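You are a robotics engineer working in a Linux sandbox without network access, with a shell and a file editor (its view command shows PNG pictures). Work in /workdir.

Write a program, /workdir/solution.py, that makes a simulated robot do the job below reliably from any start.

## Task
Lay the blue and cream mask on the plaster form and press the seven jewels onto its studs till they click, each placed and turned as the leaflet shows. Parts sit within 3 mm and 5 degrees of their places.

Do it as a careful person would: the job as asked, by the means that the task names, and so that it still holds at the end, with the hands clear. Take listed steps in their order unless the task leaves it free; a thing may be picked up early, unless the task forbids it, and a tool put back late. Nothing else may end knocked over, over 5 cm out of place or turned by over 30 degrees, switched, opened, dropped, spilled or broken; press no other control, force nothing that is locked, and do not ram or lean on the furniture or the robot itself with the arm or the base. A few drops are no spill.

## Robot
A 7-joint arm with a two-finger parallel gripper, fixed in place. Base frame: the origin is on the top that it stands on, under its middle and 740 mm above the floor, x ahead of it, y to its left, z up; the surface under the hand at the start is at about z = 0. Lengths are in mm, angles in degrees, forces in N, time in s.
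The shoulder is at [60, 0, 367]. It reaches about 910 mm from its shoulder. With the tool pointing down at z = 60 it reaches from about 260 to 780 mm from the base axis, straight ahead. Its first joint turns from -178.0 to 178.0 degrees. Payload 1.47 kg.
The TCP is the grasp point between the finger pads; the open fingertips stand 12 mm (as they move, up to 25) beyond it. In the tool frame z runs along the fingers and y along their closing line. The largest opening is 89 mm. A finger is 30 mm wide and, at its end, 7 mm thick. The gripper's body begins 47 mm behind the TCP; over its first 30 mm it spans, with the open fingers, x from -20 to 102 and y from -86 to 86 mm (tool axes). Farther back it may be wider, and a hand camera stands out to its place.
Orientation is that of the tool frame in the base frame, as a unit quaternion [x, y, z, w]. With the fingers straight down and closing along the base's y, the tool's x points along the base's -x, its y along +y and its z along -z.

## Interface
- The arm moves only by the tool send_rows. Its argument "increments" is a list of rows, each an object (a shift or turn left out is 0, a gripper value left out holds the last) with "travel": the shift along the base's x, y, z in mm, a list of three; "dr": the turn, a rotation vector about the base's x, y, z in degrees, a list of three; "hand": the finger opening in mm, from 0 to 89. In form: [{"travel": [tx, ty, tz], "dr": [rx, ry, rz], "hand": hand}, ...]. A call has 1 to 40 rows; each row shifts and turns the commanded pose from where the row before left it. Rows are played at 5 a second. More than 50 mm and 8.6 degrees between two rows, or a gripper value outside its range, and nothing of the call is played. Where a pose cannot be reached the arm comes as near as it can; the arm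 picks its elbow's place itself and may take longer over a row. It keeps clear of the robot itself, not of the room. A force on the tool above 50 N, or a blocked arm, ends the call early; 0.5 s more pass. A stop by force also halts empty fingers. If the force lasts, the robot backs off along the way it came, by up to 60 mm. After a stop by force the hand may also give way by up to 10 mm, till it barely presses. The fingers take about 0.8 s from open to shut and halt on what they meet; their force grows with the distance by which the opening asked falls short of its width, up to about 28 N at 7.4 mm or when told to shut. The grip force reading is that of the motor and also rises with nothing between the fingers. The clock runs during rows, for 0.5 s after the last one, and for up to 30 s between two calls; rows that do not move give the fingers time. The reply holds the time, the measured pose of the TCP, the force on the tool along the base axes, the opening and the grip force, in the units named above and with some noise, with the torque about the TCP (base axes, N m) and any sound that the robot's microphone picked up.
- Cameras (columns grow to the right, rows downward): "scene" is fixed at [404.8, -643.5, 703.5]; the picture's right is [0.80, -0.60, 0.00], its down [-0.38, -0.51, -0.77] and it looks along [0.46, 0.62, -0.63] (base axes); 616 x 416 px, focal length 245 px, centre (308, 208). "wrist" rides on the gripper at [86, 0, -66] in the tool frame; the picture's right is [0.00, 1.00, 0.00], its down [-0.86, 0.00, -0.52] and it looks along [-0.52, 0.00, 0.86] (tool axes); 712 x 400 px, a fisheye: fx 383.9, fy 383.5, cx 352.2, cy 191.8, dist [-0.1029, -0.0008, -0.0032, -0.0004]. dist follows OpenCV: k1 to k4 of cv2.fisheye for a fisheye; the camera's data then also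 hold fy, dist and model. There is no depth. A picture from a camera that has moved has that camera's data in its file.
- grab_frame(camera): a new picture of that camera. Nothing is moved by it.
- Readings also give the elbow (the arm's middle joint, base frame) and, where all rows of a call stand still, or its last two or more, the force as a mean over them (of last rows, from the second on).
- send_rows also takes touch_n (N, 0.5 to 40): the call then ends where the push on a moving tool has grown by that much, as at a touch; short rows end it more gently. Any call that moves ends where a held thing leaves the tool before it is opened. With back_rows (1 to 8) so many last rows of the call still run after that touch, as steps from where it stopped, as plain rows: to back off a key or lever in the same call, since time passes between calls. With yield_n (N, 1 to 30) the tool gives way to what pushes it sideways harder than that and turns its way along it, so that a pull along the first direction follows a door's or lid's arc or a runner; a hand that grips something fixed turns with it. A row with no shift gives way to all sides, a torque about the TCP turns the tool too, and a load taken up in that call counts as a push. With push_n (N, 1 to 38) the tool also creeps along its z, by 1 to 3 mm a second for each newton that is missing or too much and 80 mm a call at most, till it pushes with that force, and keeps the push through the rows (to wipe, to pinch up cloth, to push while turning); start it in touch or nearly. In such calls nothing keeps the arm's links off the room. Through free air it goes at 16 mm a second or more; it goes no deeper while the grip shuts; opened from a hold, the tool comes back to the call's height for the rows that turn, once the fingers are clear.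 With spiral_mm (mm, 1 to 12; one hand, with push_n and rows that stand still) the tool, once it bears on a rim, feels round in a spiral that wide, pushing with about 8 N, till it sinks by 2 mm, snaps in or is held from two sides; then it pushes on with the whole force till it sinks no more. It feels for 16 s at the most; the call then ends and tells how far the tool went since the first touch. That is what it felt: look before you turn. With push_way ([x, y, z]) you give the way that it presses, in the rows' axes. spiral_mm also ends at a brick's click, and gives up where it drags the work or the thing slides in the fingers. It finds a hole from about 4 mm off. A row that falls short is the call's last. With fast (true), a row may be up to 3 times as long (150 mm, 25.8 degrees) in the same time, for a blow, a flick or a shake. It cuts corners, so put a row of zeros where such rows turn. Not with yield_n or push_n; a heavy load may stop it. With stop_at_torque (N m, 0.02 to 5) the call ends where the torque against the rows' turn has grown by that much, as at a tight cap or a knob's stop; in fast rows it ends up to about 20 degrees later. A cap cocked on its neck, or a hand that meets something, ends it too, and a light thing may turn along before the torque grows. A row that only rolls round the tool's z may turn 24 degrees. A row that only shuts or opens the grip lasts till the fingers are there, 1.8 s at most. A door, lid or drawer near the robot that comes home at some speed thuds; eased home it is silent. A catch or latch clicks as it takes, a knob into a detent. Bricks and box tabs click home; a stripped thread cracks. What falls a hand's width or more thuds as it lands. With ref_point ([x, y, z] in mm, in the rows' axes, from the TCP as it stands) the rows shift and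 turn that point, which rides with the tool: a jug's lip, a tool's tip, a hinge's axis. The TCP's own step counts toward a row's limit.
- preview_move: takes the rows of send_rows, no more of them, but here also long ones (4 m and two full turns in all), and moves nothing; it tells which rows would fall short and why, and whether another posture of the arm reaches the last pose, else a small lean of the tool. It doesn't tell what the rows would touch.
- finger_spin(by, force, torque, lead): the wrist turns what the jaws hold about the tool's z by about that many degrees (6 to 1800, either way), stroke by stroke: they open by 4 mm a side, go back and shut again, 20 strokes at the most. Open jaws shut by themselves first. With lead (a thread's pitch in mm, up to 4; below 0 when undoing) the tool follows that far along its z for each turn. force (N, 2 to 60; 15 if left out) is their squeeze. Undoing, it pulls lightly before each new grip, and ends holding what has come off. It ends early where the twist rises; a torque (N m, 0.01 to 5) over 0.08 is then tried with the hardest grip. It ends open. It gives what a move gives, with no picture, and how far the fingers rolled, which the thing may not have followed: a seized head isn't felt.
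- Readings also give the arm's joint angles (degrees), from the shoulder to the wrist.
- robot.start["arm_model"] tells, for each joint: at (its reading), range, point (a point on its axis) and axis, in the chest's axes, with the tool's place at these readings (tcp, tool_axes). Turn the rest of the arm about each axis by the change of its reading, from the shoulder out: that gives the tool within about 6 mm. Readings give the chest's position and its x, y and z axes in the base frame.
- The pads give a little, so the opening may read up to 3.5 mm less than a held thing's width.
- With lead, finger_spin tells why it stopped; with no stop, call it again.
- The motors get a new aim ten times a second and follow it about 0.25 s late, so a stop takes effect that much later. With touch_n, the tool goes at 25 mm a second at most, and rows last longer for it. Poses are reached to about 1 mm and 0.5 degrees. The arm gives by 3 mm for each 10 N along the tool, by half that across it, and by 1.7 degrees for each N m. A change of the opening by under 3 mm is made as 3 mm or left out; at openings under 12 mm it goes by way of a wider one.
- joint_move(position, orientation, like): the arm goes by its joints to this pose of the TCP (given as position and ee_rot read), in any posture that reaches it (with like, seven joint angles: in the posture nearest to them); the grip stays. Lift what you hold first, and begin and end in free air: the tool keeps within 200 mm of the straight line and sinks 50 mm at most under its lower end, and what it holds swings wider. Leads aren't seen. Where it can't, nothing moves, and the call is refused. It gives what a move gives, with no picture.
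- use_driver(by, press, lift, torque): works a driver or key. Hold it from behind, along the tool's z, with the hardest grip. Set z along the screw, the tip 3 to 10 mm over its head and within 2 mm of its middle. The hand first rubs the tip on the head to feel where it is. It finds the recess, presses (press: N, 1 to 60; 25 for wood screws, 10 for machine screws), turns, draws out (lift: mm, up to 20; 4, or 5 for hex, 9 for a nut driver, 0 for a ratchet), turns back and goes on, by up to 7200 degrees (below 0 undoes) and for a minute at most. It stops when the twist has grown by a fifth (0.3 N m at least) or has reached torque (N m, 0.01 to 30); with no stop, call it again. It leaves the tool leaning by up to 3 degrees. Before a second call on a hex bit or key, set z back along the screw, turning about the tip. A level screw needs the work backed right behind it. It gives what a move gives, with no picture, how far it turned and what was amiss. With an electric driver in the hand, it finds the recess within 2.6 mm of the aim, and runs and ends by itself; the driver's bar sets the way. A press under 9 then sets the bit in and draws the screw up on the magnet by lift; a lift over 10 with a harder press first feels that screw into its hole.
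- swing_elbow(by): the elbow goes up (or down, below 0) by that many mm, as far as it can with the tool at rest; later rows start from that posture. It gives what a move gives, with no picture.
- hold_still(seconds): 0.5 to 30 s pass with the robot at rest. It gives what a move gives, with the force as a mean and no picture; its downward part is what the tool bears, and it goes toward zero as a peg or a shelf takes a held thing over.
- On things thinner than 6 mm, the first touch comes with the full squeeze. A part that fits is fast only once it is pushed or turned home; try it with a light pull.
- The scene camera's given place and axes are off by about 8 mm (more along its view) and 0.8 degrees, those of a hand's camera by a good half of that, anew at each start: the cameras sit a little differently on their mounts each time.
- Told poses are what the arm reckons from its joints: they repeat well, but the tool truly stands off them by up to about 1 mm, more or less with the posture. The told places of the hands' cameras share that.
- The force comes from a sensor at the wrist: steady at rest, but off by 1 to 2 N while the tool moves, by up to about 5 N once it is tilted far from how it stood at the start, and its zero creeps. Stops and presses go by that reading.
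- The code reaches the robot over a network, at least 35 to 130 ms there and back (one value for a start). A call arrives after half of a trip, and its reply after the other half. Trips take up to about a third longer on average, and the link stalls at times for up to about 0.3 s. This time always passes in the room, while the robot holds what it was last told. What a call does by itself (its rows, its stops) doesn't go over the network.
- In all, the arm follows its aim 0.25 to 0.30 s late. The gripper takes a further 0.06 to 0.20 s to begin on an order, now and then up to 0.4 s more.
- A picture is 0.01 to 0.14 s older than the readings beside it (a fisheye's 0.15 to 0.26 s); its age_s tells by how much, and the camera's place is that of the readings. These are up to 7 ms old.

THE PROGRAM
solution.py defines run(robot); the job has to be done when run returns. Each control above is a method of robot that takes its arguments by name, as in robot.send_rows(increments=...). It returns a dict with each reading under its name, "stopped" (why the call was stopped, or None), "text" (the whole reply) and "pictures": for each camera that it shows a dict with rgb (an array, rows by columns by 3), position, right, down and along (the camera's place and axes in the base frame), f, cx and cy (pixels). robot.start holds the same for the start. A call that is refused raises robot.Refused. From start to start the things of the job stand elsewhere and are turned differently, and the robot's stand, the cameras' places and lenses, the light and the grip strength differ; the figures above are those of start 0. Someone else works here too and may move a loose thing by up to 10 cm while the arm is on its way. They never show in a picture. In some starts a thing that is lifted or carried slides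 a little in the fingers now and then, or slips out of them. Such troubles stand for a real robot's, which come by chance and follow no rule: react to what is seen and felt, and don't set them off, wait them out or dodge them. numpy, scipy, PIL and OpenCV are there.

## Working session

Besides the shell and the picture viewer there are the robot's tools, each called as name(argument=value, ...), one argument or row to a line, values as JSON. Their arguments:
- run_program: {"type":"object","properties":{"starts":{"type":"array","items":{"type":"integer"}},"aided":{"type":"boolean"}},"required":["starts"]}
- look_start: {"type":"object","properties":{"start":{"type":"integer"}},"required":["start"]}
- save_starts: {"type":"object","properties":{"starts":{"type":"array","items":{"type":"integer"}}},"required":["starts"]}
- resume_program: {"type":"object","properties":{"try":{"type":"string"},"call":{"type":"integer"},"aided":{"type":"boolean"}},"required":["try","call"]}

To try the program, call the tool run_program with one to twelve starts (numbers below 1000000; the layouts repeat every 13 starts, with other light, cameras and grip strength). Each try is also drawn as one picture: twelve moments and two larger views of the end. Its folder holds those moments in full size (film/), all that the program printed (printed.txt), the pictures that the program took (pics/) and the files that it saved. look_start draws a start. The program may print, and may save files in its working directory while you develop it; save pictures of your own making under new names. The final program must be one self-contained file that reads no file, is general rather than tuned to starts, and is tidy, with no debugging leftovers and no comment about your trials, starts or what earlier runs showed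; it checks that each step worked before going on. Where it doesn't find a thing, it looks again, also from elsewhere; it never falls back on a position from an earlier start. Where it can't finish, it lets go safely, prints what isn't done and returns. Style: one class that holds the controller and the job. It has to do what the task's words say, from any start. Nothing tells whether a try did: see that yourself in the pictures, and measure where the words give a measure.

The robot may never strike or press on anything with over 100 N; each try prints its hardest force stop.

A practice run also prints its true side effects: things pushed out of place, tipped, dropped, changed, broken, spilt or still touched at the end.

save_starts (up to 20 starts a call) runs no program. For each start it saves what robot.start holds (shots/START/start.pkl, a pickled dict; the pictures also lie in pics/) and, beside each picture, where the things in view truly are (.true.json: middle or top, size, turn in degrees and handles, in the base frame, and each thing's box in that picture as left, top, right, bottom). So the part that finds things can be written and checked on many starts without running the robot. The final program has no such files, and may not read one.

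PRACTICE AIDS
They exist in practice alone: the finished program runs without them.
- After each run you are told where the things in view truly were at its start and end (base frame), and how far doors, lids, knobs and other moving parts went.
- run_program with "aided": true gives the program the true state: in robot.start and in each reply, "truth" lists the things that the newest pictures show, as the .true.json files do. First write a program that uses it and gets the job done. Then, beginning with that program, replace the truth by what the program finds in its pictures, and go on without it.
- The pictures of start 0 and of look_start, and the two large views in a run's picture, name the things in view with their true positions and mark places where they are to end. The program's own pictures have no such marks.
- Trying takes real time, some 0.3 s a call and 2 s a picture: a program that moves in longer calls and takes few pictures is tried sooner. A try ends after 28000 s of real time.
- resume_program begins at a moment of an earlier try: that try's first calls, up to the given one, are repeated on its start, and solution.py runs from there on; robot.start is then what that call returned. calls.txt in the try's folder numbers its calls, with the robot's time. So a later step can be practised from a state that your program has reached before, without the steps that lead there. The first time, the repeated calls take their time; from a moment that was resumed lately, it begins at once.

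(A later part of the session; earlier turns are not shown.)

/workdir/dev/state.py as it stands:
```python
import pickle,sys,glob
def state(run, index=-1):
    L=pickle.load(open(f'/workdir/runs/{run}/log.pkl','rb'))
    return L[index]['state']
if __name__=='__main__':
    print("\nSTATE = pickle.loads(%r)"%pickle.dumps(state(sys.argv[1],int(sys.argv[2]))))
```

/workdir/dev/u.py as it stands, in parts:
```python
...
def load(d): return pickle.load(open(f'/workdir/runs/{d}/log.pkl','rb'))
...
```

```bash
cd /workdir; cat src/p7*.py; cat dev/mk.sh dev/mkr.sh dev/full.py
```

```text
    # ------------------------------------------------------------------ standing a jewel up

    def come_over(self, jewel, grasp, opening):
        """Stand off a tool pose in a jewel's frame; the jewel's pose as seen from there, or None."""
        if not self.hover(jewel.pose @ grasp, opening):
            return None
        firm = np.r_[0.01, 0.01, 10, np.full(3, 10 if stands(jewel) else 0.2)]
        seen = self.fit_jewel([self.snap()], jewel.kind, jewel.pose, firm)
        self.seen = seen.share, gap_between(seen.pose, jewel.pose)
        return seen.pose if seen.share > 0.12 and gap_between(seen.pose, jewel.pose)[0] < 4 else None

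    def take_jewel(self, jewel, grasp, hold):
        """Take a jewel by a grasp in its own frame; what is held, with its pose in the tool's frame, or None."""
        seen = self.come_over(jewel, grasp, hold.wide)
        if seen is None or not self.take(seen @ grasp, hold):
            jewel.doubt, self.misses = ROUGH, self.misses + 1
            return None
        self.misses = 0
        self.forget(jewel)
        pose = inverse(self.tool) @ seen
        pose[1, 3] = inverse(grasp)[1, 3]
        self.load = place(pose, jewel_corners(jewel.kind)[::3])
        return SimpleNamespace(kind=jewel.kind, pose=pose, hold=hold)

    def lose_sight_of(self, kind, pose):
        """Note a jewel that was let go about there, to be looked for."""
        self.load = None
        self.loose.append(SimpleNamespace(kind=kind, pose=frame(origin=[*pose[:2, 3], BOARD_TOP]), doubt=ROUGH))

    def plan_righting(self, jewel, skip):
        """The grasp, and its hold, from which a swing of the hand best stands the jewel up, or None."""
        headings, widths, middles, skews = pinches(jewel.kind)
        way, pitch, aside, depth = lattice(np.flatnonzero(skews < 16), np.arange(-176, 180, 8),
                                           np.arange(-12, 13, 3), (-1, 0.5, 2, 3.5, 5, 7)).T
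        way = way.astype(int)
        grasps = pinch_poses(hand_turn(headings[way], pitch), np.c_[middles[way], 0 * pitch + CUP_MIDDLE],
                             widths[way], aside, depth)
        wall = np.linspace(-0.9, 0.9, 5)[:, None, None] * CUP_MIDDLE * grasps[:, 2, :3]
        cover = np.minimum(depth - wall[..., 2], 15 - np.abs(aside + wall[..., 0])).max(0)
        at_edge = np.array([[0], [1]])
        swing = np.clip(pitch - at_edge * np.sign(pitch) * TIPS_OFF, *SWING)
        poses, left, lean = jewel.pose @ grasps, np.abs(pitch - swing), np.radians(swing)
        fall = (depth * np.cos(lean) + (15 - aside * np.sign(lean)) * np.abs(np.sin(lean))
                - np.interp(left, (0, 40), (2.5, 7)) - at_edge * BOARD_TOP)
        below = np.max(-np.sign(pitch)[:, None] * (turn(Z, headings)[:, :2, 0] @ outline(jewel.kind).T)[way], 1)
        cost = ((letting_go_cost(left, fall, at_edge) + at_edge * (below - 9) / 6).min(0) + (180 - tilt_of(poses)) / 60
                + skews[way] / 6 + widths[way] / 10 + np.maximum(7 - cover, 0) / 1.2 + np.abs(poses[:, 2, 1]) * 3
                + np.abs(aside) / 30)
        corners = place(poses, lattice((-15, 15), (-12, 12), (fingertip(18),)))
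        order = np.argsort(cost)
        order = order[((poses[:, 2, 2] < -0.45) & (corners[..., 2].min(1) > (jewel.level or 0) + 1) & (cover > 2)
                       & (np.abs(poses[:, 2, 1]) < (0.25 if tilt_of(jewel.pose) > 60 else 1)))[order]]
        found = []
        for batch in np.array_split(order, len(order) // 150 + 1):
            for width in np.unique(np.round(widths[way[batch]] / 3) * 3):
                some = batch[np.round(widths[way[batch]] / 3) * 3 == width]
                found += list(some[self.room_to_reach(poses[some], (width + JEWEL_PLAY, width), 1.2, [jewel]) > 0])
            if len(found) > skip:
                break
        if not found:
            return None
        best = sorted(found, key=lambda index: cost[index])[min(skip, len(found) - 1)]
        return grasps[best], jewel_hold(widths[way[best]], 3.5)

    def plan_lifting(self, jewel, skip):
        """Any grasp, and its hold, that gets a jewel out of a tight place, or None."""
        corners = place(jewel.pose, jewel_corners(jewel.kind))
        heading, dip, aside, depth, play = lattice(np.arange(0, 360, 15), (0, -20, 20, -40, 40), np.arange(-12, 13, 4),
                                                   (2, 3.5, 5, 7), (10, 6)).T
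        rotations = hand_turn(heading, dip)
        along = (corners - corners.mean(0)) @ rotations[:, :, 1].T
        near, far = (weights.T @ corners / weights.sum(0)[:, None] for weights in (np.exp(3 * along), np.exp(-3 * along)))
        across, widths = np.abs(np.einsum("nij,ni->jn", rotations, near - far)), np.ptp(along, axis=0)
        skews = np.degrees(np.arctan2(np.hypot(across[0], across[2]), across[1]))
        cover = np.minimum(depth - across[2] / 2, 15 - np.abs(aside) - across[0] / 2)
        poses = pinch_poses(rotations, (near + far) / 2, widths, aside, depth)
        order = np.argsort(skews / 4 - np.minimum(cover, 5) + np.abs(dip) / 20 - play / 4)
        order = order[((skews < 25) & (cover > 0.5) & (self.clearance(poses, 20, [jewel]) > -4))[order]]
        free = [index for index in order
                if self.clearance(poses[index], widths[index] + play[index], [jewel]) > 0.5]
        free = list(islice((index for index in free if self.room_to_reach(
            poses[[index]], (widths[index] + play[index], widths[index]), 0.5, [jewel])[0] > 0), 0, skip + 1))
        if not free:
            return None
        best = free[-1]
        return inverse(jewel.pose) @ poses[best], jewel_hold(widths[best], 5.0, play[best])

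    def roomiest(self, spots):
        """Those of the spots with most room for the hand and in easiest reach, the best first."""
        ring = spots[:, None, None] + np.arange(10, 91, 10)[:, None, None] * (turn(Z, np.arange(0, 360, 15)) @ X) + 8 * Z
        blocked = (self.distance(ring) < 4) | (self.distance(ring + 70 * Z) < 4)
        room = 10 * np.cumprod(~blocked.any(-1), 1).sum(1)
        span = np.linalg.norm((spots - SHOULDER)[:, :2], axis=1)
        merit = room - 0.3 * np.maximum(np.abs(span - 480) - 80, 0) - 0.04 * np.linalg.norm(spots - self.tool[:3, 3], axis=1)
        return np.argsort(-merit)[:np.sum(room >= 30)]

    def poses_over_board(self, held, upright):
        """Tool poses, with their costs, that hold a jewel nearly upright over free places of the board."""
        dips = np.clip(upright, *SWING) - np.sign(upright) * np.array([0, 6, 12, 20, 30, 45])
        spots = place(self.board, lattice(np.arange(-360, 361, 20), np.arange(-90, 91, 20), (BOARD_TOP,)))
        spots = spots[self.roomiest(spots)[:60:3]]
        rank, side, dip = lattice(np.arange(len(spots)), np.arange(-150, 151, 30), dips).T
        spots = spots[rank.astype(int)]
        poses = frame(hand_turn(azimuth(spots - SHOULDER) + side, dip))
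        poses, fall = self.lowered(shifted(poses, spots - place(poses @ held.pose, JEWEL_MIDDLE)), held)
        return poses, letting_go_cost(tilt_of(poses @ held.pose), fall, False) + rank / 8 + np.abs(side) / 240

    def poses_over_edge(self, held, upright):
        """Tool poses, with their costs, from which a jewel on its side tips off the board's edge, socket first."""
        dips = np.clip(upright - np.sign(upright) * TIPS_OFF, *SWING) - np.sign(upright) * np.array([0, 6, 14])
        rim = finer(BOARD_HALF * [[1, 1], [-1, 1], [-1, -1], [1, -1]], 20)
        rim = rim[np.max(BOARD_HALF - np.abs(rim), 1) > 25]
        spots = place(self.board, rim @ [X, Y] + BOARD_TOP * Z)
        inward = -np.trunc(rim / BOARD_HALF * 1.001) @ self.board[:3, :2].T
        order = self.roomiest(spots)
        rank, dip = lattice(np.arange(len(order)), dips).T
        choice = order[rank.astype(int)]
        poses = frame(hand_turn(azimuth(inward[choice]) - azimuth(hand_turn(0, dip) @ held.pose[:3, 2]), dip))
        middles = spots[choice] - OVERHANG * inward[choice]
        poses, fall = self.lowered(shifted(poses, middles - place(poses @ held.pose, JEWEL_MIDDLE)), held)
        return poses, letting_go_cost(tilt_of(poses @ held.pose), fall, True) + rank / 40

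    def lowered(self, poses, held):
        """The poses lowered till the jewel or the hand nearly touches, and how far the jewel would fall."""
        points, room = hand_shape(held.hold.width)
        jewel = self.height_over_floor(place(poses @ held.pose, jewel_skin(held.kind, 1.5)[0]), FRINGE + 0.3)
        way = np.minimum(jewel, self.height_over_floor(place(poses, points), room + 1.3))
        return shifted(poses, -way[:, None] * Z), jewel - way

    def plan_letting_go(self, held):
        """Tool poses, the best first, where the held jewel can be let go low so that it ends upright."""
        upright = np.degrees(np.arctan2(-held.pose[0, 2], -held.pose[2, 2]))
        poses, costs = map(np.concatenate, zip(self.poses_over_board(held, upright), self.poses_over_edge(held, upright)))
        for batch in np.array_split(poses[np.argsort(costs)], 12):
            yield from batch[self.room_to_reach(batch, (held.hold.wide, held.hold.width), 0.5) > 0]

    def put_down(self, held):
        """Let the held jewel go at a free place."""
        goal = self.bring(held.hold, np.reshape(list(islice(self.plan_letting_go(held), 0, 120, 4)), (-1, 4, 4)), 25)
        if self.holds(held.hold):
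            if goal is None:
                raise Unfinished(f"there is no room to put the {held.kind} jewel down")
            on_board = inverse(self.board) @ goal
            self.measure_board([self.snap(), *self.overview], (10, 5, 3))
            if self.glide(self.board @ on_board, 4.0, touch_n=6):
                self.settle_at(self.board @ on_board)
        self.lose_sight_of(held.kind, self.tool @ held.pose)
        self.before_release(held.kind, held.pose)
        self.release(held.hold.wide)

    def before_release(self, kind, held):
        pass

    def plan_toppling(self, jewel):
        """Tool poses along which the shut fingers tip a jewel over toward its socket, or None."""
        ahead, middle = -unit(jewel.pose[:3, 2] * [1, 1, 0]), place(jewel.pose, JEWEL_MIDDLE)
        corners = place(jewel.pose, jewel_corners(jewel.kind))
        foot = np.r_[middle[:2], jewel.level] + (np.min((corners - middle) @ ahead) - FINGER) * ahead
        track = foot + TOPPLING @ [ahead, (corners[:, 2].max() - jewel.level) * Z]
        for aside, side in lattice((0, -7, 7), (90, 270)):
            poses = frame(hand_turn(azimuth(ahead) + side), track) @ frame(origin=(aside, 0, -fingertip(0)))
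            if np.all(self.room_to_reach(poses, (0,), 1.0, [jewel]) > 0):
                return poses
        return None

    def topple(self, jewel, poses):
        """Push a jewel that lies on its side over."""
        seen = self.come_over(jewel, inverse(jewel.pose) @ poses[0], 0.0)
        if seen is not None:
            poses = shifted(poses, place(seen, JEWEL_MIDDLE) - place(jewel.pose, JEWEL_MIDDLE))
            self.glide(poses[0] @ frame(origin=-15 * Z), 10.0)
            if self.glide(poses[0], 4.0, touch_n=5):
                self.settle_at(poses[0])
                self.play(self.rows_through(poses[1:], 2.0), touch_n=6)
            self.back_off()
        self.forget(jewel)
        self.lose_sight_of(jewel.kind, jewel.pose)

    def stand_up(self, jewel):
        """Take a jewel that is tipped or hard to reach and put it down in the open, or push it over."""
        grip = self.plan_righting(jewel, 4 * (self.misses // 2))
        push = self.plan_toppling(jewel) if 60 < tilt_of(jewel.pose) < 160 and jewel.level is not None else None
        if grip is None and push is None:
            grip = self.plan_lifting(jewel, 4 * (self.misses // 2))
        if push is not None and (grip is None or self.misses % 3 == 2):
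            self.topple(jewel, push)
            self.misses += 1
        elif grip is not None:
            held = self.take_jewel(jewel, *grip)
            if held is not None:
                self.glide(shifted(self.tool, 25 * Z), 6.0)
                self.put_down(held)
        else:
            jewel.doubt = ROUGH

    # ------------------------------------------------------------------ setting a jewel

    def plan_setting(self, jewel, boss):
        """A grasp from above that suits both the jewel's place and its stud's, or None."""
        headings, widths, middles, skews = pinches(jewel.kind)
        square = np.flatnonzero((skews < 2) & (widths < widths.min() + 0.5) & (headings % 15 == 0))
        way, aside, height = lattice(square, (0, -3, 3, -6, 6, -9, 9), (2.5, 3.3, 4.2)).T
        way, width = way.astype(int), widths[square].mean()
        grasps = pinch_poses(hand_turn(headings[way]), np.c_[middles[way], height], widths[way], aside, 0.0)
        taking = self.room_to_reach(jewel.pose @ grasps, (width + JEWEL_PLAY, width), 1.5, [jewel])
        setting = self.room_to_reach(self.mask @ frame(origin=BOSSES[boss]) @ grasps, (width + STUD_PLAY, width), -1.5)
        spin = wrapped(headings[way][None, :] - headings[way][:, None])
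        alike = ((spin % (SAME_AFTER[jewel.kind] or 15) == 0) & (aside[:, None] == aside) & (height[:, None] == height))
        inward = [np.abs(wrapped(azimuth(poses[:, :3, 0]) - azimuth(poses[:, :3, 3] - SHOULDER))) / 300
                  for poses in (jewel.pose @ grasps, self.mask @ grasps)]
        merit = ((np.minimum(taking - height, 0) - inward[0])[:, None]
                 + 2 * np.minimum(setting, 2) - inward[1] - np.abs(aside) / 4 - 0.7 * height)
        best = np.unravel_index(np.argmax(np.where(alike, merit, -np.inf)), merit.shape)
        if not alike[best] or not np.isfinite(merit[best]):
            return None
        return SimpleNamespace(grasp=grasps[best[0]], hold=jewel_hold(width, 1.6), spin=frame(turn(Z, -spin[best])))

    def slide(self, earlier, later, held):
        """How far, in mm across the line of sight, the held jewel has moved between two pictures."""
        inside = self.covered(earlier, [place(earlier.tool @ held.pose, jewel_corners(held.kind))])
        pixels = np.argwhere(cv2.erode(inside, np.ones((5, 5))) * earlier.seen > 0)[:, ::-1]
        shifts = lattice(np.arange(-8, 9), np.arange(-20, 21))
        tint, later_tint = (self.colour(view, held.kind) - self.colour(view, "gold") for view in (earlier, later))
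        unlike = ((sample(later_tint, pixels + shifts[:, None]) - sample(tint, pixels)) ** 2).mean(1)
        span = np.linalg.norm(place(held.pose, JEWEL_MIDDLE) - LENS)
        self.match = shifts[np.argmin(unlike)], unlike.min(), unlike[len(shifts) // 2]
        return np.linalg.norm(shifts[np.argmin(unlike)]) * span / earlier.focus[0]

    def press(self):
        """Press along the fingers, giving way sideways, till the click comes; then ease off."""
        steps = []
        for force in PRESSES:
            self.play([{}] * 8, push_n=force, yield_n=1)
            if self.clicked:
                break
            steps.append(force)
        for force in (*steps[::-1], 3):
            self.play([{}] * 5, push_n=force, yield_n=1)

    def push_home(self, home):
        """Feel the socket onto the stud and press; home is the tool's pose once the jewel sits."""
        start, self.clicked = home @ frame(origin=-(STUD_HEIGHT + 2.5) * Z), False
        self.glide(start, 3.0)
        self.settle_at(start)
        self.glide(home @ frame(origin=2 * Z), 1.0, touch_n=5)
        self.press()
        return self.clicked

    def mount_jewel(self, jewel, boss, plan):
        """Take an upright jewel and press it onto its stud; false if it was not even lifted."""
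        held = self.take_jewel(jewel, plan.grasp, plan.hold)
        if held is None:
            return False
        taken, on_stud = self.snap(), frame(origin=BOSSES[boss]) @ inverse(held.pose @ plan.spin)
        self.glide(shifted(self.tool, 25 * Z), 6.0)
        if self.bring(held.hold, self.mask @ on_stud, 14) is not None:
            view = self.snap()
            mask = self.measure_mask([view], self.mask, 20 * LEVEL)
            if mask is not None and self.slide(taken, view, held) < 1.2 and self.push_home(mask @ on_stud):
                self.set[boss] = held.kind
                self.release(held.hold.width + STUD_PLAY)
                return True
        if self.holds(held.hold):
            self.back_off(25)
            self.put_down(held)
        else:
            self.lose_sight_of(held.kind, self.tool @ held.pose)
        return True

    def misfit(self, views, boss):
        """How far, in mm and degrees, a set jewel is seen to sit from its place; None if it is not there."""
        kind, seat = self.set[boss], self.mask @ frame(origin=BOSSES[boss])
        view = max(views, key=lambda view: unit(place(inverse(seat), self.eye(view)))[2]
                   + self.visible(view, place(seat, jewel_corners(kind))).mean())
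        seen = self.fit_jewel([view], kind, seat, np.array([0.1, 0.1, 10, 10, 10, 0.02]))
        self.shares.append(seen.share)
        if seen.share < 0.17:
            return None
        off = inverse(seat) @ self.trace_rim(view, kind, seen.pose)
        return np.linalg.norm(off[:3, 3]), abs(azimuth(off[:3, 0])) * bool(SAME_AFTER[kind])

    def inspect(self):
        """Check the mask and the jewels on and beside it; a jewel that is gone is to be set again."""
        views = self.lay_mask()
        self.shares = []
        self.misfits = {boss: self.misfit(views, boss) for boss in self.set}
        for boss in [boss for boss, misfit in self.misfits.items() if misfit is None]:
            self.lose_sight_of(self.set.pop(boss), self.mask @ frame(origin=BOSSES[boss]))
        self.loose += self.spot_jewels(views, self.form, (130, 90))

    def set_jewel(self, kind, boss):
        """Do the next thing that brings a jewel of that kind onto its stud."""
        jewel = self.find_jewel(kind)
        ready = jewel.kind == kind and stands(jewel) and self.misses % 4 < 2
        plan = self.plan_setting(jewel, boss) if ready else None
        if plan is None:
            self.stand_up(jewel)
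        elif self.mount_jewel(jewel, boss, plan):
            self.inspect()

    # ------------------------------------------------------------------ the job

    def work(self):
        self.survey()
        self.study_all()
        self.lay_mask()
        attempts = [0] * len(BOSSES)
        while len(self.set) < len(LEAFLET):
            kind, boss = next(step for step in LEAFLET if step[1] not in self.set)
            if attempts[boss] == 20:
                raise Unfinished(f"the next {kind} jewel could not be brought onto its stud")
            self.set_jewel(kind, boss)
            attempts[boss] += 1

    def withdraw(self):
        """Set down whatever is still held and take the hand well clear of the work."""
        if self.load is not None:
            self.glide(shifted(self.tool, -self.tool[2, 3] * Z), 5.0, touch_n=4)
            self.release(min(self.opening + JEWEL_PLAY, WIDE_OPEN))
        self.glide(shifted(self.tool, max(180 - self.tool[2, 3], 0) * Z))

    def run(self):
        try:
            self.work()
        except (Unfinished, self.robot.Refused) as trouble:
            print(f"Stopped: {trouble}.")
        self.withdraw()
        faults = [] if self.laid else ["the mask is not on the form"]
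        for kind, boss in LEAFLET:
            if boss not in self.set:
                faults.append(f"a {kind} jewel is not on its stud")
            elif np.any(np.greater(self.misfits.get(boss, (0, 0)), TOLERANCE)):
                faults.append(f"a {kind} jewel sits askew")
        print(f"Not done: {'; '.join(faults)}." if faults else "Done: the mask is on the form with all seven jewels.")
#!/bin/bash
# usage: mk.sh script [layout]
cd /workdir
cat src/p*.py dev/tools.py > solution.py
if [ -n "$2" ]; then python3 -c "
import json
print('\nTRUTH =',json.load(open('dev/truth.json'))['$2'])" >> solution.py; fi
cat dev/$1.py >> solution.py
python3 -c "import ast;ast.parse(open('solution.py').read())"
#!/bin/bash
# usage: mkr.sh script run logindex  (script runs after dev/full.py's tracing, with the controller's state of that picture)
cd /workdir
cat src/p*.py dev/tools.py dev/full.py > solution.py
python3 dev/state.py $2 $3 >> solution.py
cat >> solution.py <<'F'

def begin(robot):
    s = Dev(robot); s.calls = 0; s.click_force = None; s.robot = Counted(robot, s)
    for k, v in STATE.items(): setattr(s, k, v)
    return s
F
cat dev/$1.py >> solution.py
python3 -c "import ast;ast.parse(open('solution.py').read())"


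_out = open('trace.txt', 'w')
def _say(*a): print(*a, file=_out, flush=True)

def _trace(name, fmt):
    base = getattr(MaskJeweller, name)
    def wrap(s, *a, **k):
        s.tag = name if name in ('study', 'find_mask', 'find_form', 'carry_mask', 'mount_jewel', 'stand_up', 'look_round') else s.tag
        out = base(s, *a, **k)
        try:
            text = fmt(s, out, *a, **k)
            if text is not None: _say('[%d|%d] %s' % (s.calls, len(s.log), name), text)
        except Exception as e: _say(name, 'fmt failed', repr(e))
        return out
    setattr(Dev, name, wrap)

def _p(T): return '%s yaw %.1f tilt %.1f' % (T[:3, 3].round(1), azimuth(T[:3, 0]), tilt_of(T)) if T is not None else None
def _rel(a, b):
    d = inverse(a) @ b
    return '%s %s' % (d[:3, 3].round(1), turn_vector(d[:3, :3]).round(1))
def _true(s, word, at, r=40):
    T = sorted([t for t in s.things if word in t['name'] and np.linalg.norm(t['centre'] - at) < r], key=lambda t: np.linalg.norm(t['centre'] - at))[:1]
    return ''.join('{%s %s y%.0f t%d}' % (t['name'][:6], np.int32(t['centre']), t['yaw'], t['tilt']) for t in T)
_trace('find_form', lambda s, o: _p(s.form) + _true(s, 'form', s.form[:3, 3]))
_trace('find_mask', lambda s, o, *a: _p(s.mask) + _true(s, 'mask', s.mask[:3, 3]) + ' %.2f' % s.agreement)
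_trace('follow_form', lambda s, o, *a: 'rel seat ' + _rel(s.mask_seat(), s.mask))
_trace('identify', lambda s, o, v, m: '%s %s share %.2f views %d' % (o.kind, _p(o.pose), o.share, len(v)) + _true(s, 'jewel', place(o.pose, JEWEL_MIDDLE), 15))
_trace('look_round', lambda s, o, a: (a, len(o)))
_trace('tow_mask', lambda s, o, *a: '%s %s' % (o, _p(s.mask)))
_trace('take', lambda s, o, g, w: '%s want %.1f got %.1f' % (o, w.width, getattr(s, 'closed', -1)))
_trace('take_jewel', lambda s, o, j, g, w: None if o is not None else 'FAILED %s' % (getattr(s, 'seen', None),))
_trace('travel', lambda s, o, g, *a: None if o is not None else 'FAILED %s %s' % (_p(np.reshape(g, (-1, 4, 4))[0]), s.reply['stopped']))
_trace('play', lambda s, o, r, **k: None if o or k.get('touch_n') == 5 and len(r) > 7 else 'stopped: %s' % s.reply['stopped'])
_trace('measure_mask', lambda s, o, v, p, *a: 'NONE %.2f' % s.agreement if o is None else ('moved ' + _rel(p, o) + ' %.2f' % s.agreement if len(v) == 1 else None))
_trace('plan_righting', lambda s, o, j, k: 'NONE' if o is None else '%s tilt %.0f hand %.0f pitch %.0f' % (j.kind, tilt_of(j.pose), 180 - tilt_of(j.pose @ o[0]), np.degrees(np.arctan2(-o[0][2, 0], -o[0][2, 2]))))
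def _before(s, kind, held):
    s.let_go = (round(float(tilt_of(s.tool @ held))), round(float(place(s.tool @ held, jewel_corners(kind))[:, 2].min() - BOARD_TOP), 1), round(float(s.off_board(place(s.tool @ held, JEWEL_MIDDLE))), 1))
    _say('   let go at tilt, fall, off', s.let_go, _p(s.tool @ held), 'hand %.0f' % (180 - tilt_of(s.tool)))
_trace('topple', lambda s, o, j, p: '%s tilt %.0f' % (j.kind, tilt_of(j.pose)))
Dev.before_release = _before
_trace('inspect', lambda s, o: ' '.join('%d:%s' % (b, 'GONE' if m is None else '%.1f/%.1f' % m) for b, m in s.misfits.items()) + ' least share %.2f' % min(s.shares + [1]))
def _held(view_index, s, kind):
    l = s.log[view_index]
    T = [t for t in l['truth'] if kind in t['name'] and np.linalg.norm(t['centre'] - l['tool'][:3, 3]) < 90]
    T = sorted(T, key=lambda t: np.linalg.norm(t['centre'] - l['tool'][:3, 3]))[:1]
    return ''.join('%s y%.0f t%d' % (place(inverse(l['tool']), t['centre']).round(1), wrapped(t['yaw'] - azimuth(l['tool'][:3, 0])), t['tilt']) for t in T)
_trace('slide', lambda s, o, a, b, h: '%.1f' % o + ' %s > %s' % (_held(-2, s, h.kind), _held(-1, s, h.kind)))
_trace('carry_mask', lambda s, o, *a: 'height %.0f form agreement %.2f' % (a[1], getattr(s, 'form_agreement', -1)))
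_trace('straighten', lambda s, o: '')

def _press(s):
    say = lambda: '%s F%s' % ((inverse(s.home) @ s.tool)[:3, 3].round(1), np.round(s.reply['contact_force']))
    a = say(); out = MaskJeweller.press(s)
    _say('[%d] press' % s.calls, s.clicked, a, '->', say(), turn_vector((inverse(s.home) @ s.tool)[:3, :3]).round(1), 'click at', s.click_force)
    return out
Dev.press = _press
def _home(s, home):
    s.home = home
    return MaskJeweller.push_home(s, home)
Dev.push_home = _home

class Counted:
    def __init__(c, robot, s): c.robot, c.s = robot, s
    def __getattr__(c, name):
        f = getattr(c.robot, name)
        if name in ('start', 'Refused'): return f
        def call(**k):
            c.s.calls += 1
            try: r = f(**k)
            except c.robot.Refused as e: _say('[%d] REFUSED' % c.s.calls, name, str(e)[:150]); c.s.calls -= 1; raise
            if r.get('heard'):
                c.s.click_force = k.get('push_n')
                if r['heard'] != 'snap': _say('[%d] HEARD' % c.s.calls, r['heard'])
            return r
        return call


def run(robot):
    s = Dev(robot); s.calls = 0; s.click_force = None; s.robot = Counted(robot, s)
    try:
        s.run()
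    finally:
        s.save()
```

```bash
cd /workdir; cat dev/z9.py; cat dev/tools.py; dev/mkr.sh z9 030_start0 89 && echo ok
```

```text
def where(s, j):
    T = sorted([t for t in s.things if t['name'].endswith('jewel')], key=lambda t: np.linalg.norm(t['centre'] - place(j.pose, JEWEL_MIDDLE)))
    t = T[0]; e = np.linalg.norm(t['centre'] - place(j.pose, JEWEL_MIDDLE))
    return '%s%s t%d%s' % (t['name'][0], np.int32(place(inverse(s.form), t['centre'])), t['tilt'], '' if e < 5 and abs(t['tilt'] - tilt_of(j.pose)) < 15 and t['name'][0] == j.kind[0] else '(SEEN %s t%d off %d)' % (j.kind[0], tilt_of(j.pose), e))

def run(robot):
    s = begin(robot); rng = np.random.default_rng(SEED); s.laid = True
    s.overview = s.cover_board(); s.inspect(); keep = []
    for n in range(COUNT):
        kind = KINDS[n % len(KINDS)]; line = ''
        try:
            for step in range(8):
                j = s.find_jewel(kind)
                plan = s.plan_setting(j, 6 if kind == 'orange' else 4) if j.kind == kind and stands(j) and s.misses % 4 < 2 else None
                held = s.take_jewel(j, plan.grasp, plan.hold) if plan else s.stand_up(j)
                if held: break
                line += ' [%s]' % where(s, j)
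            else:
                print(line, 'STUCK'); break
            s.glide(shifted(s.tool, 25 * Z), 6.0)
            for _ in range(20):
                off = np.r_[rng.uniform(-65, 65), rng.uniform(-35, 35), rng.choice([85, 100, 120])]
                goal = frame(hand_turn(azimuth(s.form[:3, 3] - SHOULDER) + rng.uniform(-60, 60)), place(s.form, off) + 15 * Z)
                if s.travel(goal) is not None or not s.holds(held.hold): break
            s.lose_sight_of(held.kind, s.tool @ held.pose); s.release(held.hold.wide); _say('--- drop', n)
            count = len([1 for o in s.loose if o.doubt != ROUGH]); old = list(s.loose); s.log = s.log[-1:]
            s.inspect(); s.study_all()
            new = [o for o in s.loose if all(o is not p for p in old)]
            for attempt in range(3):
                if new: break
                s.loose += s.spot_jewels(s.look_round(attempt)); s.study_all(); new = [o for o in s.loose if all(o is not p for p in old)]; line += ' search'
            if not new or any(o.level is None for o in new): keep += s.log[-14:]
            print(line, '|', ' '.join(where(s, o) + ('M' if o.level is None else '') for o in new) or 'LOST', len(s.set))
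        except Unfinished as e:
            print(line, 'FAILED', e); break
    s.log = keep + s.log[-14:]; s.save()
SEED, COUNT, KINDS = 1, 24, ('orange', 'purple', 'orange')


import pickle, json, time, copy
np.set_printoptions(suppress=True, linewidth=170, precision=2)


class Dev(MaskJeweller):
    def __init__(s, robot):
        s.log = []; s.known = {}; s.tag = ''; s.things = []
        super().__init__(robot)

    def note(s, reply):
        if reply.get('truth'): s.learn(reply['truth'])
        return super().note(reply)

    def learn(s, truth):
        things = truth['things'] if isinstance(truth, dict) else truth
        s.things = things

    def shot(s, name):
        s.note(s.robot.hold_still(seconds=0.5))
        o = s.robot.grab_frame(camera='wrist')
        if o.get('truth'): s.learn(o['truth'])
        s.log.append(dict(name=name, pic=o['pictures']['wrist'], truth=o.get('truth'), tool=s.tool, opening=s.opening))

    def view_of(s, shot):
        if s.log is not None:
            s.log.append(dict(name=s.tag, pic=shot, tool=s.tool, opening=s.opening, truth=s.things, t=s.reply['time'], joints=s.joints, state=copy.deepcopy({k: getattr(s, k) for k in ('mount', 'calibrated', 'white', 'board', 'form', 'mask', 'leaflet', 'loose', 'set')})))
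        return super().view_of(shot)

    def find(s, word):
        return [t for t in s.things if word in t['name']]

    def say(s, tag):
        r = s.reply
        print(tag, 't', r['time'], 'pos', r['position'], 'F', r['contact_force'], 'T', r['ft_torque'], 'w', r['gripper_width'], r['gripper_force'],
              'stop', r['stopped'], {k: v for k, v in r.items() if 'sound' in k or 'hear' in k})

    def view(s, target, heading, dip, dist):
        R = hand_turn(heading, dip)
        return frame(R, np.asarray(target, float) - R @ (LENS + SIGHT * dist))

    def save(s):
        pickle.dump(s.log, open('log.pkl', 'wb'))

    def load_truth(s, T):
        for t in T:
            if 'board' in t['name']: s.board = frame(turn(Z, t['yaw']), [*t['centre'][:2], 0])
            if 'leaflet' in t['name']: s.leaflet = SimpleNamespace(pose=frame(turn(Z, t['yaw']), [*t['centre'][:2], 0]) @ frame(origin=[0, -96, 0]), half=210)
            if 'form' in t['name']: s.form = frame(turn(Z, t['yaw']), [*t['centre'][:2], 9.3])
            if 'mask' in t['name']: s.mask = frame(turn(Z, t['yaw']), [*t['centre'][:2], 9.3])
            if t['name'].endswith('jewel'):
                k = t['name'].split()[0]; p = frame(turn(Z, t['yaw']), [*t['centre'][:2], t['foot_top_z'][0] + .3])
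                if k == 'red': p = p @ frame(np.eye(3), [0, -4.5, 0])
                s.loose.append(SimpleNamespace(kind=k, pose=p, doubt=1, tilt=t['tilt']))
ok
```

resume_program(
  try="030_start0",
  call=447,
  aided=true,
)

```text
start 0: the program ran to its end; ended at 1404 s after 327 calls; force stops 0; side effects: none; picture: runs/036_start0/film.png
truly, at the start (base frame, mm): plaster face form middle [249.0, 519.0, 37.0], turned -42.0 degrees; blue and cream mask middle [334.0, 765.0, 32.0], turned 98.0 degrees; red teardrop jewel middle [449.0, 264.0, 7.0], turned -135.0 degrees; green pointed jewel middle [267.0, 299.0, 16.0], turned -166.0 degrees; green pointed jewel middle [231.0, 206.0, 16.0], turned -24.0 degrees; purple round jewel middle [307.0, 315.0, 16.0], turned 1.0 degrees; purple round jewel middle [405.0, 496.0, 16.0], turned -14.0 degrees; orange square jewel middle [167.0, 315.0, 16.0], turned -175.0 degrees; orange square jewel middle [322.0, 149.0, 16.0], turned 106.0 degrees; jewel project board middle [295.0, 540.0, 5.0], turned -90.0 degrees
truly, at the end (base frame, mm): plaster face form middle [248.0, 519.0, 37.0], turned -42.0 degrees; blue and cream mask middle [250.0, 520.0, 46.0], turned -42.0 degrees; red teardrop jewel middle [267.0, 540.0, 68.0], turned -39.0 degrees; green pointed jewel middle [291.0, 508.0, 64.0], turned -42.0 degrees; green pointed jewel middle [232.0, 560.0, 64.0], turned 138.0 degrees; purple round jewel middle [307.0, 315.0, 16.0], turned 1.0 degrees; orange square jewel middle [263.0, 516.0, 66.0], turned -172.0 degrees; orange square jewel middle [406.0, 264.0, 17.0], turned -149.0 degrees; jewel project board middle [295.0, 540.0, 5.0], turned -90.0 degrees; jewel leaflet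 middle [571.0, 543.0, 133.0], turned -94.0 degrees
 search | o[-184  143    5] t0 3
 | p[-7  8 56] t122(SEEN o t127 off 2)M 3
 [r[ 0 29 57] t0(SEEN o t127 off 24)] [o[  75 -204    4] t0(SEEN o t0 off 433)] search | o[287 -84   4] t122 3
 | o[13  8 55] t5M 3
 [o[13  8 55] t5] [o[13  8 55] t5] [o[13  8 55] t5] [o[13  8 55] t5] [o[13  8 55] t5] [o[13  8 55] t5] [o[13  8 55] t5] [o[13  8 55] t5] STUCK
```

```bash
cd /workdir; cut -c1-200 runs/036_start0/trace.txt | tail -60
```

```text
[5|1] straighten 
[20|6] find_mask [248.8 519.5  23.6] yaw -41.6 tilt 0.2{blue a [250 520  46] y-42 t0} 0.90
[20|6] follow_form rel seat [-0.2  0.5 -1.1] [ 0.5 -0.1  0. ]
[20|6] inspect 0:0.5/4.2 1:0.4/0.3 2:0.3/1.0 least share 0.73
[32|7] take True want 16.0 got 16.4
--- drop 0
[48|4] find_mask [248.7 519.4  23.3] yaw -41.6 tilt 0.3{blue a [250 520  46] y-42 t0} 0.85
[48|4] follow_form rel seat [-0.4  0.2 -0.9] [ 0.1 -0.2  0.1]
[48|4] inspect 0:0.2/1.9 1:0.3/0.0 2:0.4/0.7 least share 0.74
[60|8] look_round (0, 3)
[69|11] identify orange [204.4 747.5   8.4] yaw 2.9 tilt 0.4 share 0.82 views 3{orange [205 748  16] y-87 t0}
[73|11] straighten 
[81|12] take True want 19.0 got 18.8
--- drop 1
[97|4] find_mask [248.6 519.5  23.3] yaw -41.7 tilt 0.3{blue a [250 520  46] y-42 t0} 0.76
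[97|4] follow_form rel seat [-0.1  0.5 -1. ] [0.3 0.  0. ]
[97|4] inspect 0:1.5/4.3 1:0.8/1.4 2:0.5/0.3 least share 0.74
[106|7] identify orange [240.8 531.4  70.9] yaw 10.9 tilt 127.8 share 0.80 views 3{purple [247 529  67] y136 t122}
[106|7] plan_righting NONE
[118|8] take True want 20.0 got 18.8
   let go at tilt, fall, off (99, 13.0, 2.2) [384.5 131.7  32.7] yaw 17.0 tilt 99.3 hand 38
[138|12] identify purple [384.2 119.5   8.5] yaw 139.6 tilt 88.8 share 0.78 views 3{purple [389 125   9] y140 t90}
[138|12] plan_righting orange tilt 0 hand 16 pitch -16
[150|13] take True want 16.0 got 16.4
   let go at tilt, fall, off (0, -0.0, -40.0) [383.5 240.5   9. ] yaw -53.4 tilt 0.3 hand 16
[170|17] identify orange [382.6 239.9   7.9] yaw 35.8 tilt 0.1 share 0.87 views 3{orange [384 240  16] y-144 t0}
[180|18] take True want 16.0 got 16.4
[182] HEARD thud
[182|18] play stopped: stopped in row 7: the held thing left the tool; the commanded pose is now the measured one
[182|18] travel FAILED [240.7 528.5 110.7] yaw 100.5 tilt 180.0 stopped in row 7: the held thing left the tool; the commanded pose is now the measured one
--- drop 2
[196|4] find_mask [248.7 519.6  23.6] yaw -41.6 tilt 0.2{blue a [250 520  46] y-42 t0} 0.91
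[196|4] follow_form rel seat [ 0.3  0.5 -0.9] [0.3 0.3 0.1]
[196|4] inspect 0:1.1/3.7 1:0.3/0.3 2:0.3/1.0 least share 0.74
[202|5] straighten 
[211|8] look_round (0, 3)
[220|11] identify orange [408.7 258.9  19.7] yaw -151.3 tilt 124.9 share 0.81 views 3{orange [406 264  17] y-149 t122}
[224|11] straighten 
[234|12] take True want 16.0 got 16.4
--- drop 3
[250|4] find_mask [248.8 519.6  23.4] yaw -41.6 tilt 0.2{blue a [250 520  46] y-42 t0} 0.83
[250|4] follow_form rel seat [ 0.2  0.5 -1. ] [0.3 0.3 0. ]
[250|4] inspect 0:1.2/3.9 1:0.5/0.3 2:0.3/0.3 least share 0.74
[259|7] identify orange [261.7 515.2  58. ] yaw 9.7 tilt 3.7 share 0.72 views 3{orange [263 516  66] y-172 t5}
[262|8] plan_righting NONE
[264|8] straighten 
[273|11] identify orange [261.5 515.9  57. ] yaw 11.2 tilt 8.5 share 0.70 views 3{orange [263 516  66] y-172 t5}
[273|11] plan_righting NONE
[282|14] identify orange [262.4 515.2  57.9] yaw 8.1 tilt 4.4 share 0.79 views 3{orange [263 516  66] y-172 t5}
[282|14] plan_righting NONE
[291|17] identify orange [261.9 515.8  56.9] yaw 7.7 tilt 2.8 share 0.86 views 3{orange [263 516  66] y-172 t5}
[291|17] plan_righting NONE
[300|20] identify orange [262.  514.9  57. ] yaw 10.7 tilt 4.3 share 0.78 views 3{orange [263 516  66] y-172 t5}
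[300|20] plan_righting NONE
[309|23] identify orange [261.3 515.9  56.8] yaw 10.6 tilt 9.7 share 0.71 views 3{orange [263 516  66] y-172 t5}
[309|23] plan_righting NONE
[318|26] identify orange [261.9 515.1  57.5] yaw 10.5 tilt 3.0 share 0.79 views 3{orange [263 516  66] y-172 t5}
[318|26] plan_righting NONE
[327|29] identify orange [261.9 515.8  56.7] yaw 6.6 tilt 1.8 share 0.84 views 3{orange [263 516  66] y-172 t5}
[327|29] plan_righting NONE
```

View /workdir/runs/036_start0/film.png

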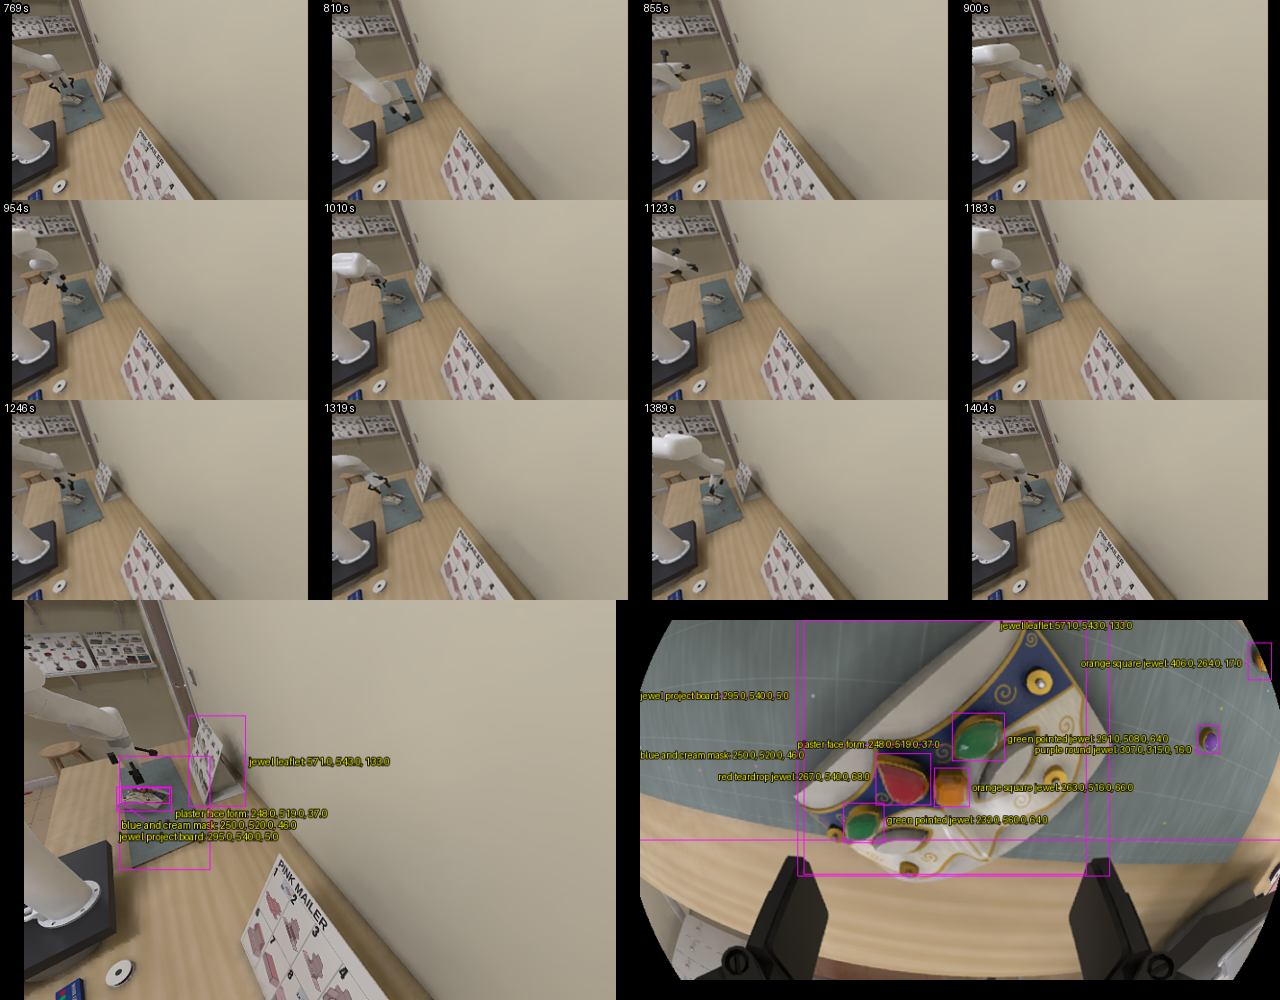

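```bash
cd /workdir; cut -c1-220 runs/030_start0/trace.txt | sed -n 1,200p | grep -v straighten | head -75
```

```text
[21|8] find_form [247.7 518.2  11. ] yaw -41.8 tilt 0.3{plaste [249 519  37] y-42 t0}
[30|11] identify purple [403.9 495.6   8.5] yaw -0.5 tilt 0.7 share 0.75 views 3{purple [405 496  16] y-14 t0}
[39|14] identify purple [306.1 314.7   8.8] yaw 2.2 tilt 0.6 share 0.75 views 3{purple [307 315  16] y1 t0}
[48|17] identify green [266.  298.5   8.2] yaw 14.1 tilt 0.5 share 0.86 views 3{green  [267 299  16] y-166 t0}
[57|20] identify green [230.2 205.3   8.4] yaw 156.0 tilt 0.5 share 0.86 views 3{green  [231 206  16] y-24 t0}
[66|23] identify orange [321.1 148.8   8.2] yaw 16.5 tilt 0.3 share 0.85 views 3{orange [322 149  16] y106 t0}
[75|26] identify red [450.1 261.1  13.2] yaw -134.3 tilt 178.3 share 0.96 views 3{red te [449 264   7] y-135 t180}
[84|29] identify orange [165.5 314.4   7.9] yaw 4.0 tilt 0.2 share 0.89 views 3{orange [167 315  16] y-175 t0}
[95|32] find_mask [332.9 764.    9.3] yaw 97.5 tilt 0.2{blue a [334 765  32] y98 t0} 0.92
[98|33] measure_mask moved [ 0.3 -0.4  0.2] [ 0.   0.2 -0.1] 0.84
[105|33] take True want 77.5 got 76.5
[109|34] measure_mask moved [-1.8  1.1 -1.6] [0.6 3.4 2.5] 0.86
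[114|34] play stopped: stopped in row 7: the force on the tool changed by as much as was asked; the commanded pose now lies on the row's line, as far along as the tool got
[117|34] carry_mask width 78 height 6 form agreement 0.68
[126|37] find_mask [249.  519.8  23.6] yaw -41.8 tilt 0.4{blue a [250 520  46] y-42 t0} 0.89
[126|37] follow_form rel seat [ 0.2  0.3 -0.9] [-0.3 -0.  -0.1]
[126|37] plan_righting red tilt 178 hand 60 pitch 120
[138|38] take True want 20.9 got 21.2
   let go at tilt, fall, off (82, -1.1, 2.9) [432.6 219.5  19.6] yaw -87.7 tilt 82.1 hand 38
[158|42] identify red [448.8 219.8  -0.8] yaw -78.7 tilt 0.3 share 0.82 views 3{red te [453 221   7] y-79 t0}
[170|43] take True want 20.9 got 21.2
[176|45] measure_mask moved [0.7 0.3 0.1] [-0.   0.1  0.2] 0.74
[176|45] slide 1.6 [ 5.1 -0.2 21.1] y-89 t0 > [ 3.4 -0.8 21.7] y-82 t3
   let go at tilt, fall, off (1, 0.1, -40.5) [383.  239.4   9.2] yaw -53.5 tilt 0.5 hand 0
[198|49] find_mask [249.1 519.5  23.8] yaw -41.8 tilt 0.2{blue a [250 520  46] y-42 t0} 0.84
[198|49] follow_form rel seat [-0.2  0.5 -1.2] [ 0.3 -0.2 -0. ]
[198|49] inspect  least share 1.00
[207|52] identify red [380.9 238.3   8.8] yaw -45.3 tilt 1.3 share 0.75 views 3{red te [384 241  16] y-45 t0}
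[219|53] take True want 20.9 got 20.8
[225|55] measure_mask moved [-0.   0.8  0.2] [-0.1  0.1 -0. ] 0.81
[225|55] slide 0.3 [ 5.5  1.1 20.4] y-105 t0 > [ 4.3  1.2 20.5] y-105 t0
[239] press False [ 0.4 -0.1 -1.3] F[-0.  0.  2.] -> [-0.3 -0.   2.9] F[0. 0. 4.] [0.2 0.6 0.1] click at None
   let go at tilt, fall, off (1, 0.2, -40.7) [382.9 239.7   9.3] yaw -68.8 tilt 0.8 hand 0
[261|59] find_mask [249.2 519.7  23.5] yaw -41.7 tilt 0.1{blue a [250 520  46] y-42 t0} 0.88
[261|59] follow_form rel seat [-0.4  0.6 -1.1] [ 0.5 -0.2 -0. ]
[261|59] inspect  least share 1.00
[270|62] identify red [383.1 238.7   8.4] yaw -65.5 tilt 0.1 share 0.75 views 3{red te [387 240  16] y-66 t0}
[282|63] take True want 20.9 got 20.8
[288|65] measure_mask moved [-0.1  0.8  0.2] [-0.1  0.  -0.1] 0.78
[288|65] slide 0.0 [ 4.9  1.5 21.1] y-105 t0 > [ 5.4  1.9 20.9] y-105 t1
[300] HEARD pop
[301] press True [ 0.2  0.3 -1.5] F[-0. -0.  1.] -> [-0.5  0.4  3.6] F[-1. -0.  6.] [ 0.3 -0.7  0.1] click at 10
[315|68] find_mask [249.2 519.2  23.7] yaw -41.8 tilt 0.2{blue a [250 520  46] y-42 t0} 0.88
[315|68] follow_form rel seat [ 0.1  0.4 -0.8] [ 0.   0.2 -0. ]
[315|68] inspect 0:0.1/3.1 least share 0.77
[327|69] take True want 17.0 got 16.8
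[333|71] measure_mask moved [-1.3  0.7  0.1] [-0.1 -0.1 -0.2] 0.78
[333|71] slide 1.0 [-0.3  0.4 22.3] y180 t0 > [ 0.   0.3 22.4] y180 t0
[344] press True [-0.9  0.  -1.7] F[ 0. -0.  2.] -> [-1.4  0.4 -0.6] F[-1. -0.  6.] [-0.4  0.4  0. ] click at 28
[358|74] find_mask [249.  519.3  23.4] yaw -42.1 tilt 0.5{blue a [250 520  46] y-42 t0} 0.77
[358|74] follow_form rel seat [-0.5  0.1 -0.8] [-0.1 -0.  -0.2]
[358|74] inspect 0:0.6/3.0 1:0.5/1.3 least share 0.75
[370|75] take True want 17.0 got 16.8
[376|77] measure_mask moved [-1.2  0.1  0.1] [-0.   0.1 -0.3] 0.77
[376|77] slide 2.3 [ 0.4 -0.1 22.1] y0 t0 > [ 1.8 -0.1 22.6] y-1 t0
[381|78] play stopped: stopped in row 7: the force on the tool changed by as much as was asked; the commanded pose now lies on the row's line, as far along as the tool got
   let go at tilt, fall, off (0, 0.5, -39.7) [383.8 239.6   9.5] yaw -143.7 tilt 0.1 hand 0
[395|81] find_mask [248.8 519.4  23.7] yaw -42.0 tilt 0.2{blue a [250 520  46] y-42 t0} 0.89
[395|81] follow_form rel seat [ 0.1  0.5 -1. ] [ 0.5  0.1 -0.2]
[395|81] inspect 0:0.4/3.1 1:0.5/0.1 least share 0.75
[404|84] identify green [384.8 240.4   8.2] yaw 34.7 tilt 0.2 share 0.85 views 3{green  [386 241  16] y36 t0}
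[416|85] take True want 17.0 got 16.8
[422|87] measure_mask moved [-0.9  0.3  0.1] [-0.1  0.1 -0.1] 0.74
[422|87] slide 0.7 [-0.5 -0.2 23.4] y0 t0 > [ 0.1  0.2 23. ] y0 t0
[433] press True [-0.2 -0.  -1.1] F[-0. -0.  2.] -> [-0.7  0.2  0.5] F[-0. -1.  5.] [-0.3 -0.1 -0. ] click at 28
[447|90] find_mask [248.8 519.3  23.5] yaw -41.6 tilt 0.3{blue a [250 520  46] y-42 t0} 0.89
[447|90] follow_form rel seat [-0.3  0.2 -0.9] [ 0.  -0.1  0.1]
[447|90] inspect 0:0.5/4.0 1:0.4/0.9 2:0.6/0.3 least share 0.74
[459|91] take True want 19.0 got 18.8
[465|93] measure_mask moved [-1.2  0.9  0.1] [-0.1 -0.2 -0.1] 0.83
[465|93] slide 0.3 [ 2.4  0.1 20.6] y-73 t0 > [ 2.1 -0.2 20.3] y-78 t0
[476] press True [-0.7  0.1 -1.9] F[-1. -0.  2.] -> [-1.3 -0.1  1.7] F[-1. -1.  4.] [-0.6  0.3  0.2] click at 28
[490|96] find_mask [248.6 519.4  23.7] yaw -41.9 tilt 0.4{blue a [249 520  46] y-42 t0} 0.89
[490|96] follow_form rel seat [-0.5  0.2 -0.9] [-0.1 -0.  -0.2]
[490|96] inspect 0:1.0/3.7 1:0.3/0.2 2:0.4/0.5 3:0.7/0.0 least share 0.61
```

```bash
cd /workdir; cat > dev/q1.py <<'E'
import pickle, numpy as np, sys
from scipy.spatial.transform import Rotation
np.set_printoptions(suppress=True, precision=2)
for run in sys.argv[1:]:
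    L = pickle.load(open(f'runs/{run}/log.pkl','rb'))
    T = L[-1]['truth']
    m = [t for t in T if 'mask' in t['name']][0]
    print(run, m)
    R = Rotation.from_euler('z', m['yaw'], degrees=True).as_matrix()
    for t in T:
        if t['name'].endswith('jewel'): print('  ', t['name'][:6], (np.array(t['centre'])-m['centre'])@R, round((t['yaw']-m['yaw']+180)%360-180,1), t['tilt'], t.get('foot_top_z'))
E
dev/py dev/q1.py 030_start0 030_start1 023_start8 018_start3; sed -n 286,303p runs/030_start0/calls.txt | cut -c1-260
```

```text
030_start0 {'name': 'blue and cream mask', 'centre': [249.0, 521.0, 46.0], 'size': [190.0, 94.0, 47.0], 'yaw': -42.0, 'tilt': 0, 'foot_top_z': [23.0, 70.0]}
   red te [-0.75 26.24 22.  ] 2.0 0 [62.0, 75.0]
   green  [39.17 17.77 18.  ] 0.0 0 [58.0, 71.0]
   green  [-38.73  17.61  18.  ] -180.0 0 [58.0, 71.0]
   purple [-76.41  14.63   7.  ] 117.0 0 [46.0, 59.0]
   purple [77.3  15.78  5.  ] 102.0 0 [45.0, 58.0]
   orange [-54.1  -32.57  15.  ] -179.0 0 [54.0, 67.0]
   orange [ 54.27 -31.88  15.  ] -180.0 0 [54.0, 67.0]
030_start1 {'name': 'blue and cream mask', 'centre': [427.0, 154.0, 46.0], 'size': [190.0, 94.0, 47.0], 'yaw': -79.0, 'tilt': 5, 'foot_top_z': [14.0, 78.0]}
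   red te [ 2.02 26.09 21.  ] 1.0 5 [59.0, 75.0]
   green  [-37.17  18.43  22.  ] 179.0 5 [59.0, 76.0]
   green  [41.09 17.48 15.  ] 0.0 5 [53.0, 69.0]
   purple [-76.38  15.86  12.  ] 146.0 5 [50.0, 66.0]
   purple [77.19 14.54 -2.  ] 100.0 5 [36.0, 52.0]
   orange [ 54.89 -32.06   9.  ] -1.0 5 [47.0, 63.0]
   orange [-52.98 -31.47  19.  ] -180.0 5 [57.0, 72.0]
023_start8 {'name': 'blue and cream mask', 'centre': [427.0, -44.0, 46.0], 'size': [190.0, 94.0, 47.0], 'yaw': 121.0, 'tilt': 0, 'foot_top_z': [23.0, 70.0]}
   red te [-0.15 26.93 21.  ] 1.0 0 [60.0, 74.0]
   green  [39.11 18.5  18.  ] 0.0 0 [58.0, 71.0]
   green  [-38.92  18.72  18.  ] -180.0 0 [58.0, 71.0]
   purple [-77.34  14.97   5.  ] -24.0 0 [45.0, 58.0]
   purple [77.01 15.56  5.  ] -141.0 0 [45.0, 58.0]
   orange [ 53.66 -31.08  15.  ] -180.0 0 [54.0, 67.0]
   orange [-54.04 -31.69  15.  ] 90.0 0 [54.0, 67.0]
018_start3 {'name': 'blue and cream mask', 'centre': [598.0, -158.0, 46.0], 'size': [190.0, 94.0, 47.0], 'yaw': -85.0, 'tilt': 0, 'foot_top_z': [23.0, 70.0]}
   red te [ 0.27 26.08 21.  ] 0.0 0 [60.0, 74.0]
   green  [38.69 17.7  18.  ] -3.0 0 [58.0, 71.0]
   green  [-39.54  18.52  18.  ] -180.0 0 [58.0, 71.0]
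   purple [76.63 15.38  5.  ] -4.0 0 [45.0, 58.0]
   purple [-77.01  14.77   5.  ] 48.0 0 [45.0, 58.0]
   orange [-53.94 -31.42  15.  ] -1.0 0 [54.0, 67.0]
   orange [ 53.43 -31.78  15.  ] 89.0 0 [54.0, 67.0]
286 514.5 s send_rows
287 515.6 s hold_still
288 515.7 s grab_frame
289 517.2 s send_rows
290 518.0 s send_rows
291 518.8 s send_rows
292 519.6 s send_rows
293 522.1 s send_rows
294 524.3 s send_rows
295 526.5 s send_rows
296 528.7 s send_rows
297 530.9 s send_rows
298 532.5 s send_rows
299 534.1 s send_rows
300 535.7 s send_rows
301 537.3 s send_rows
302 539.2 s send_rows
303 540.3 s hold_still
```

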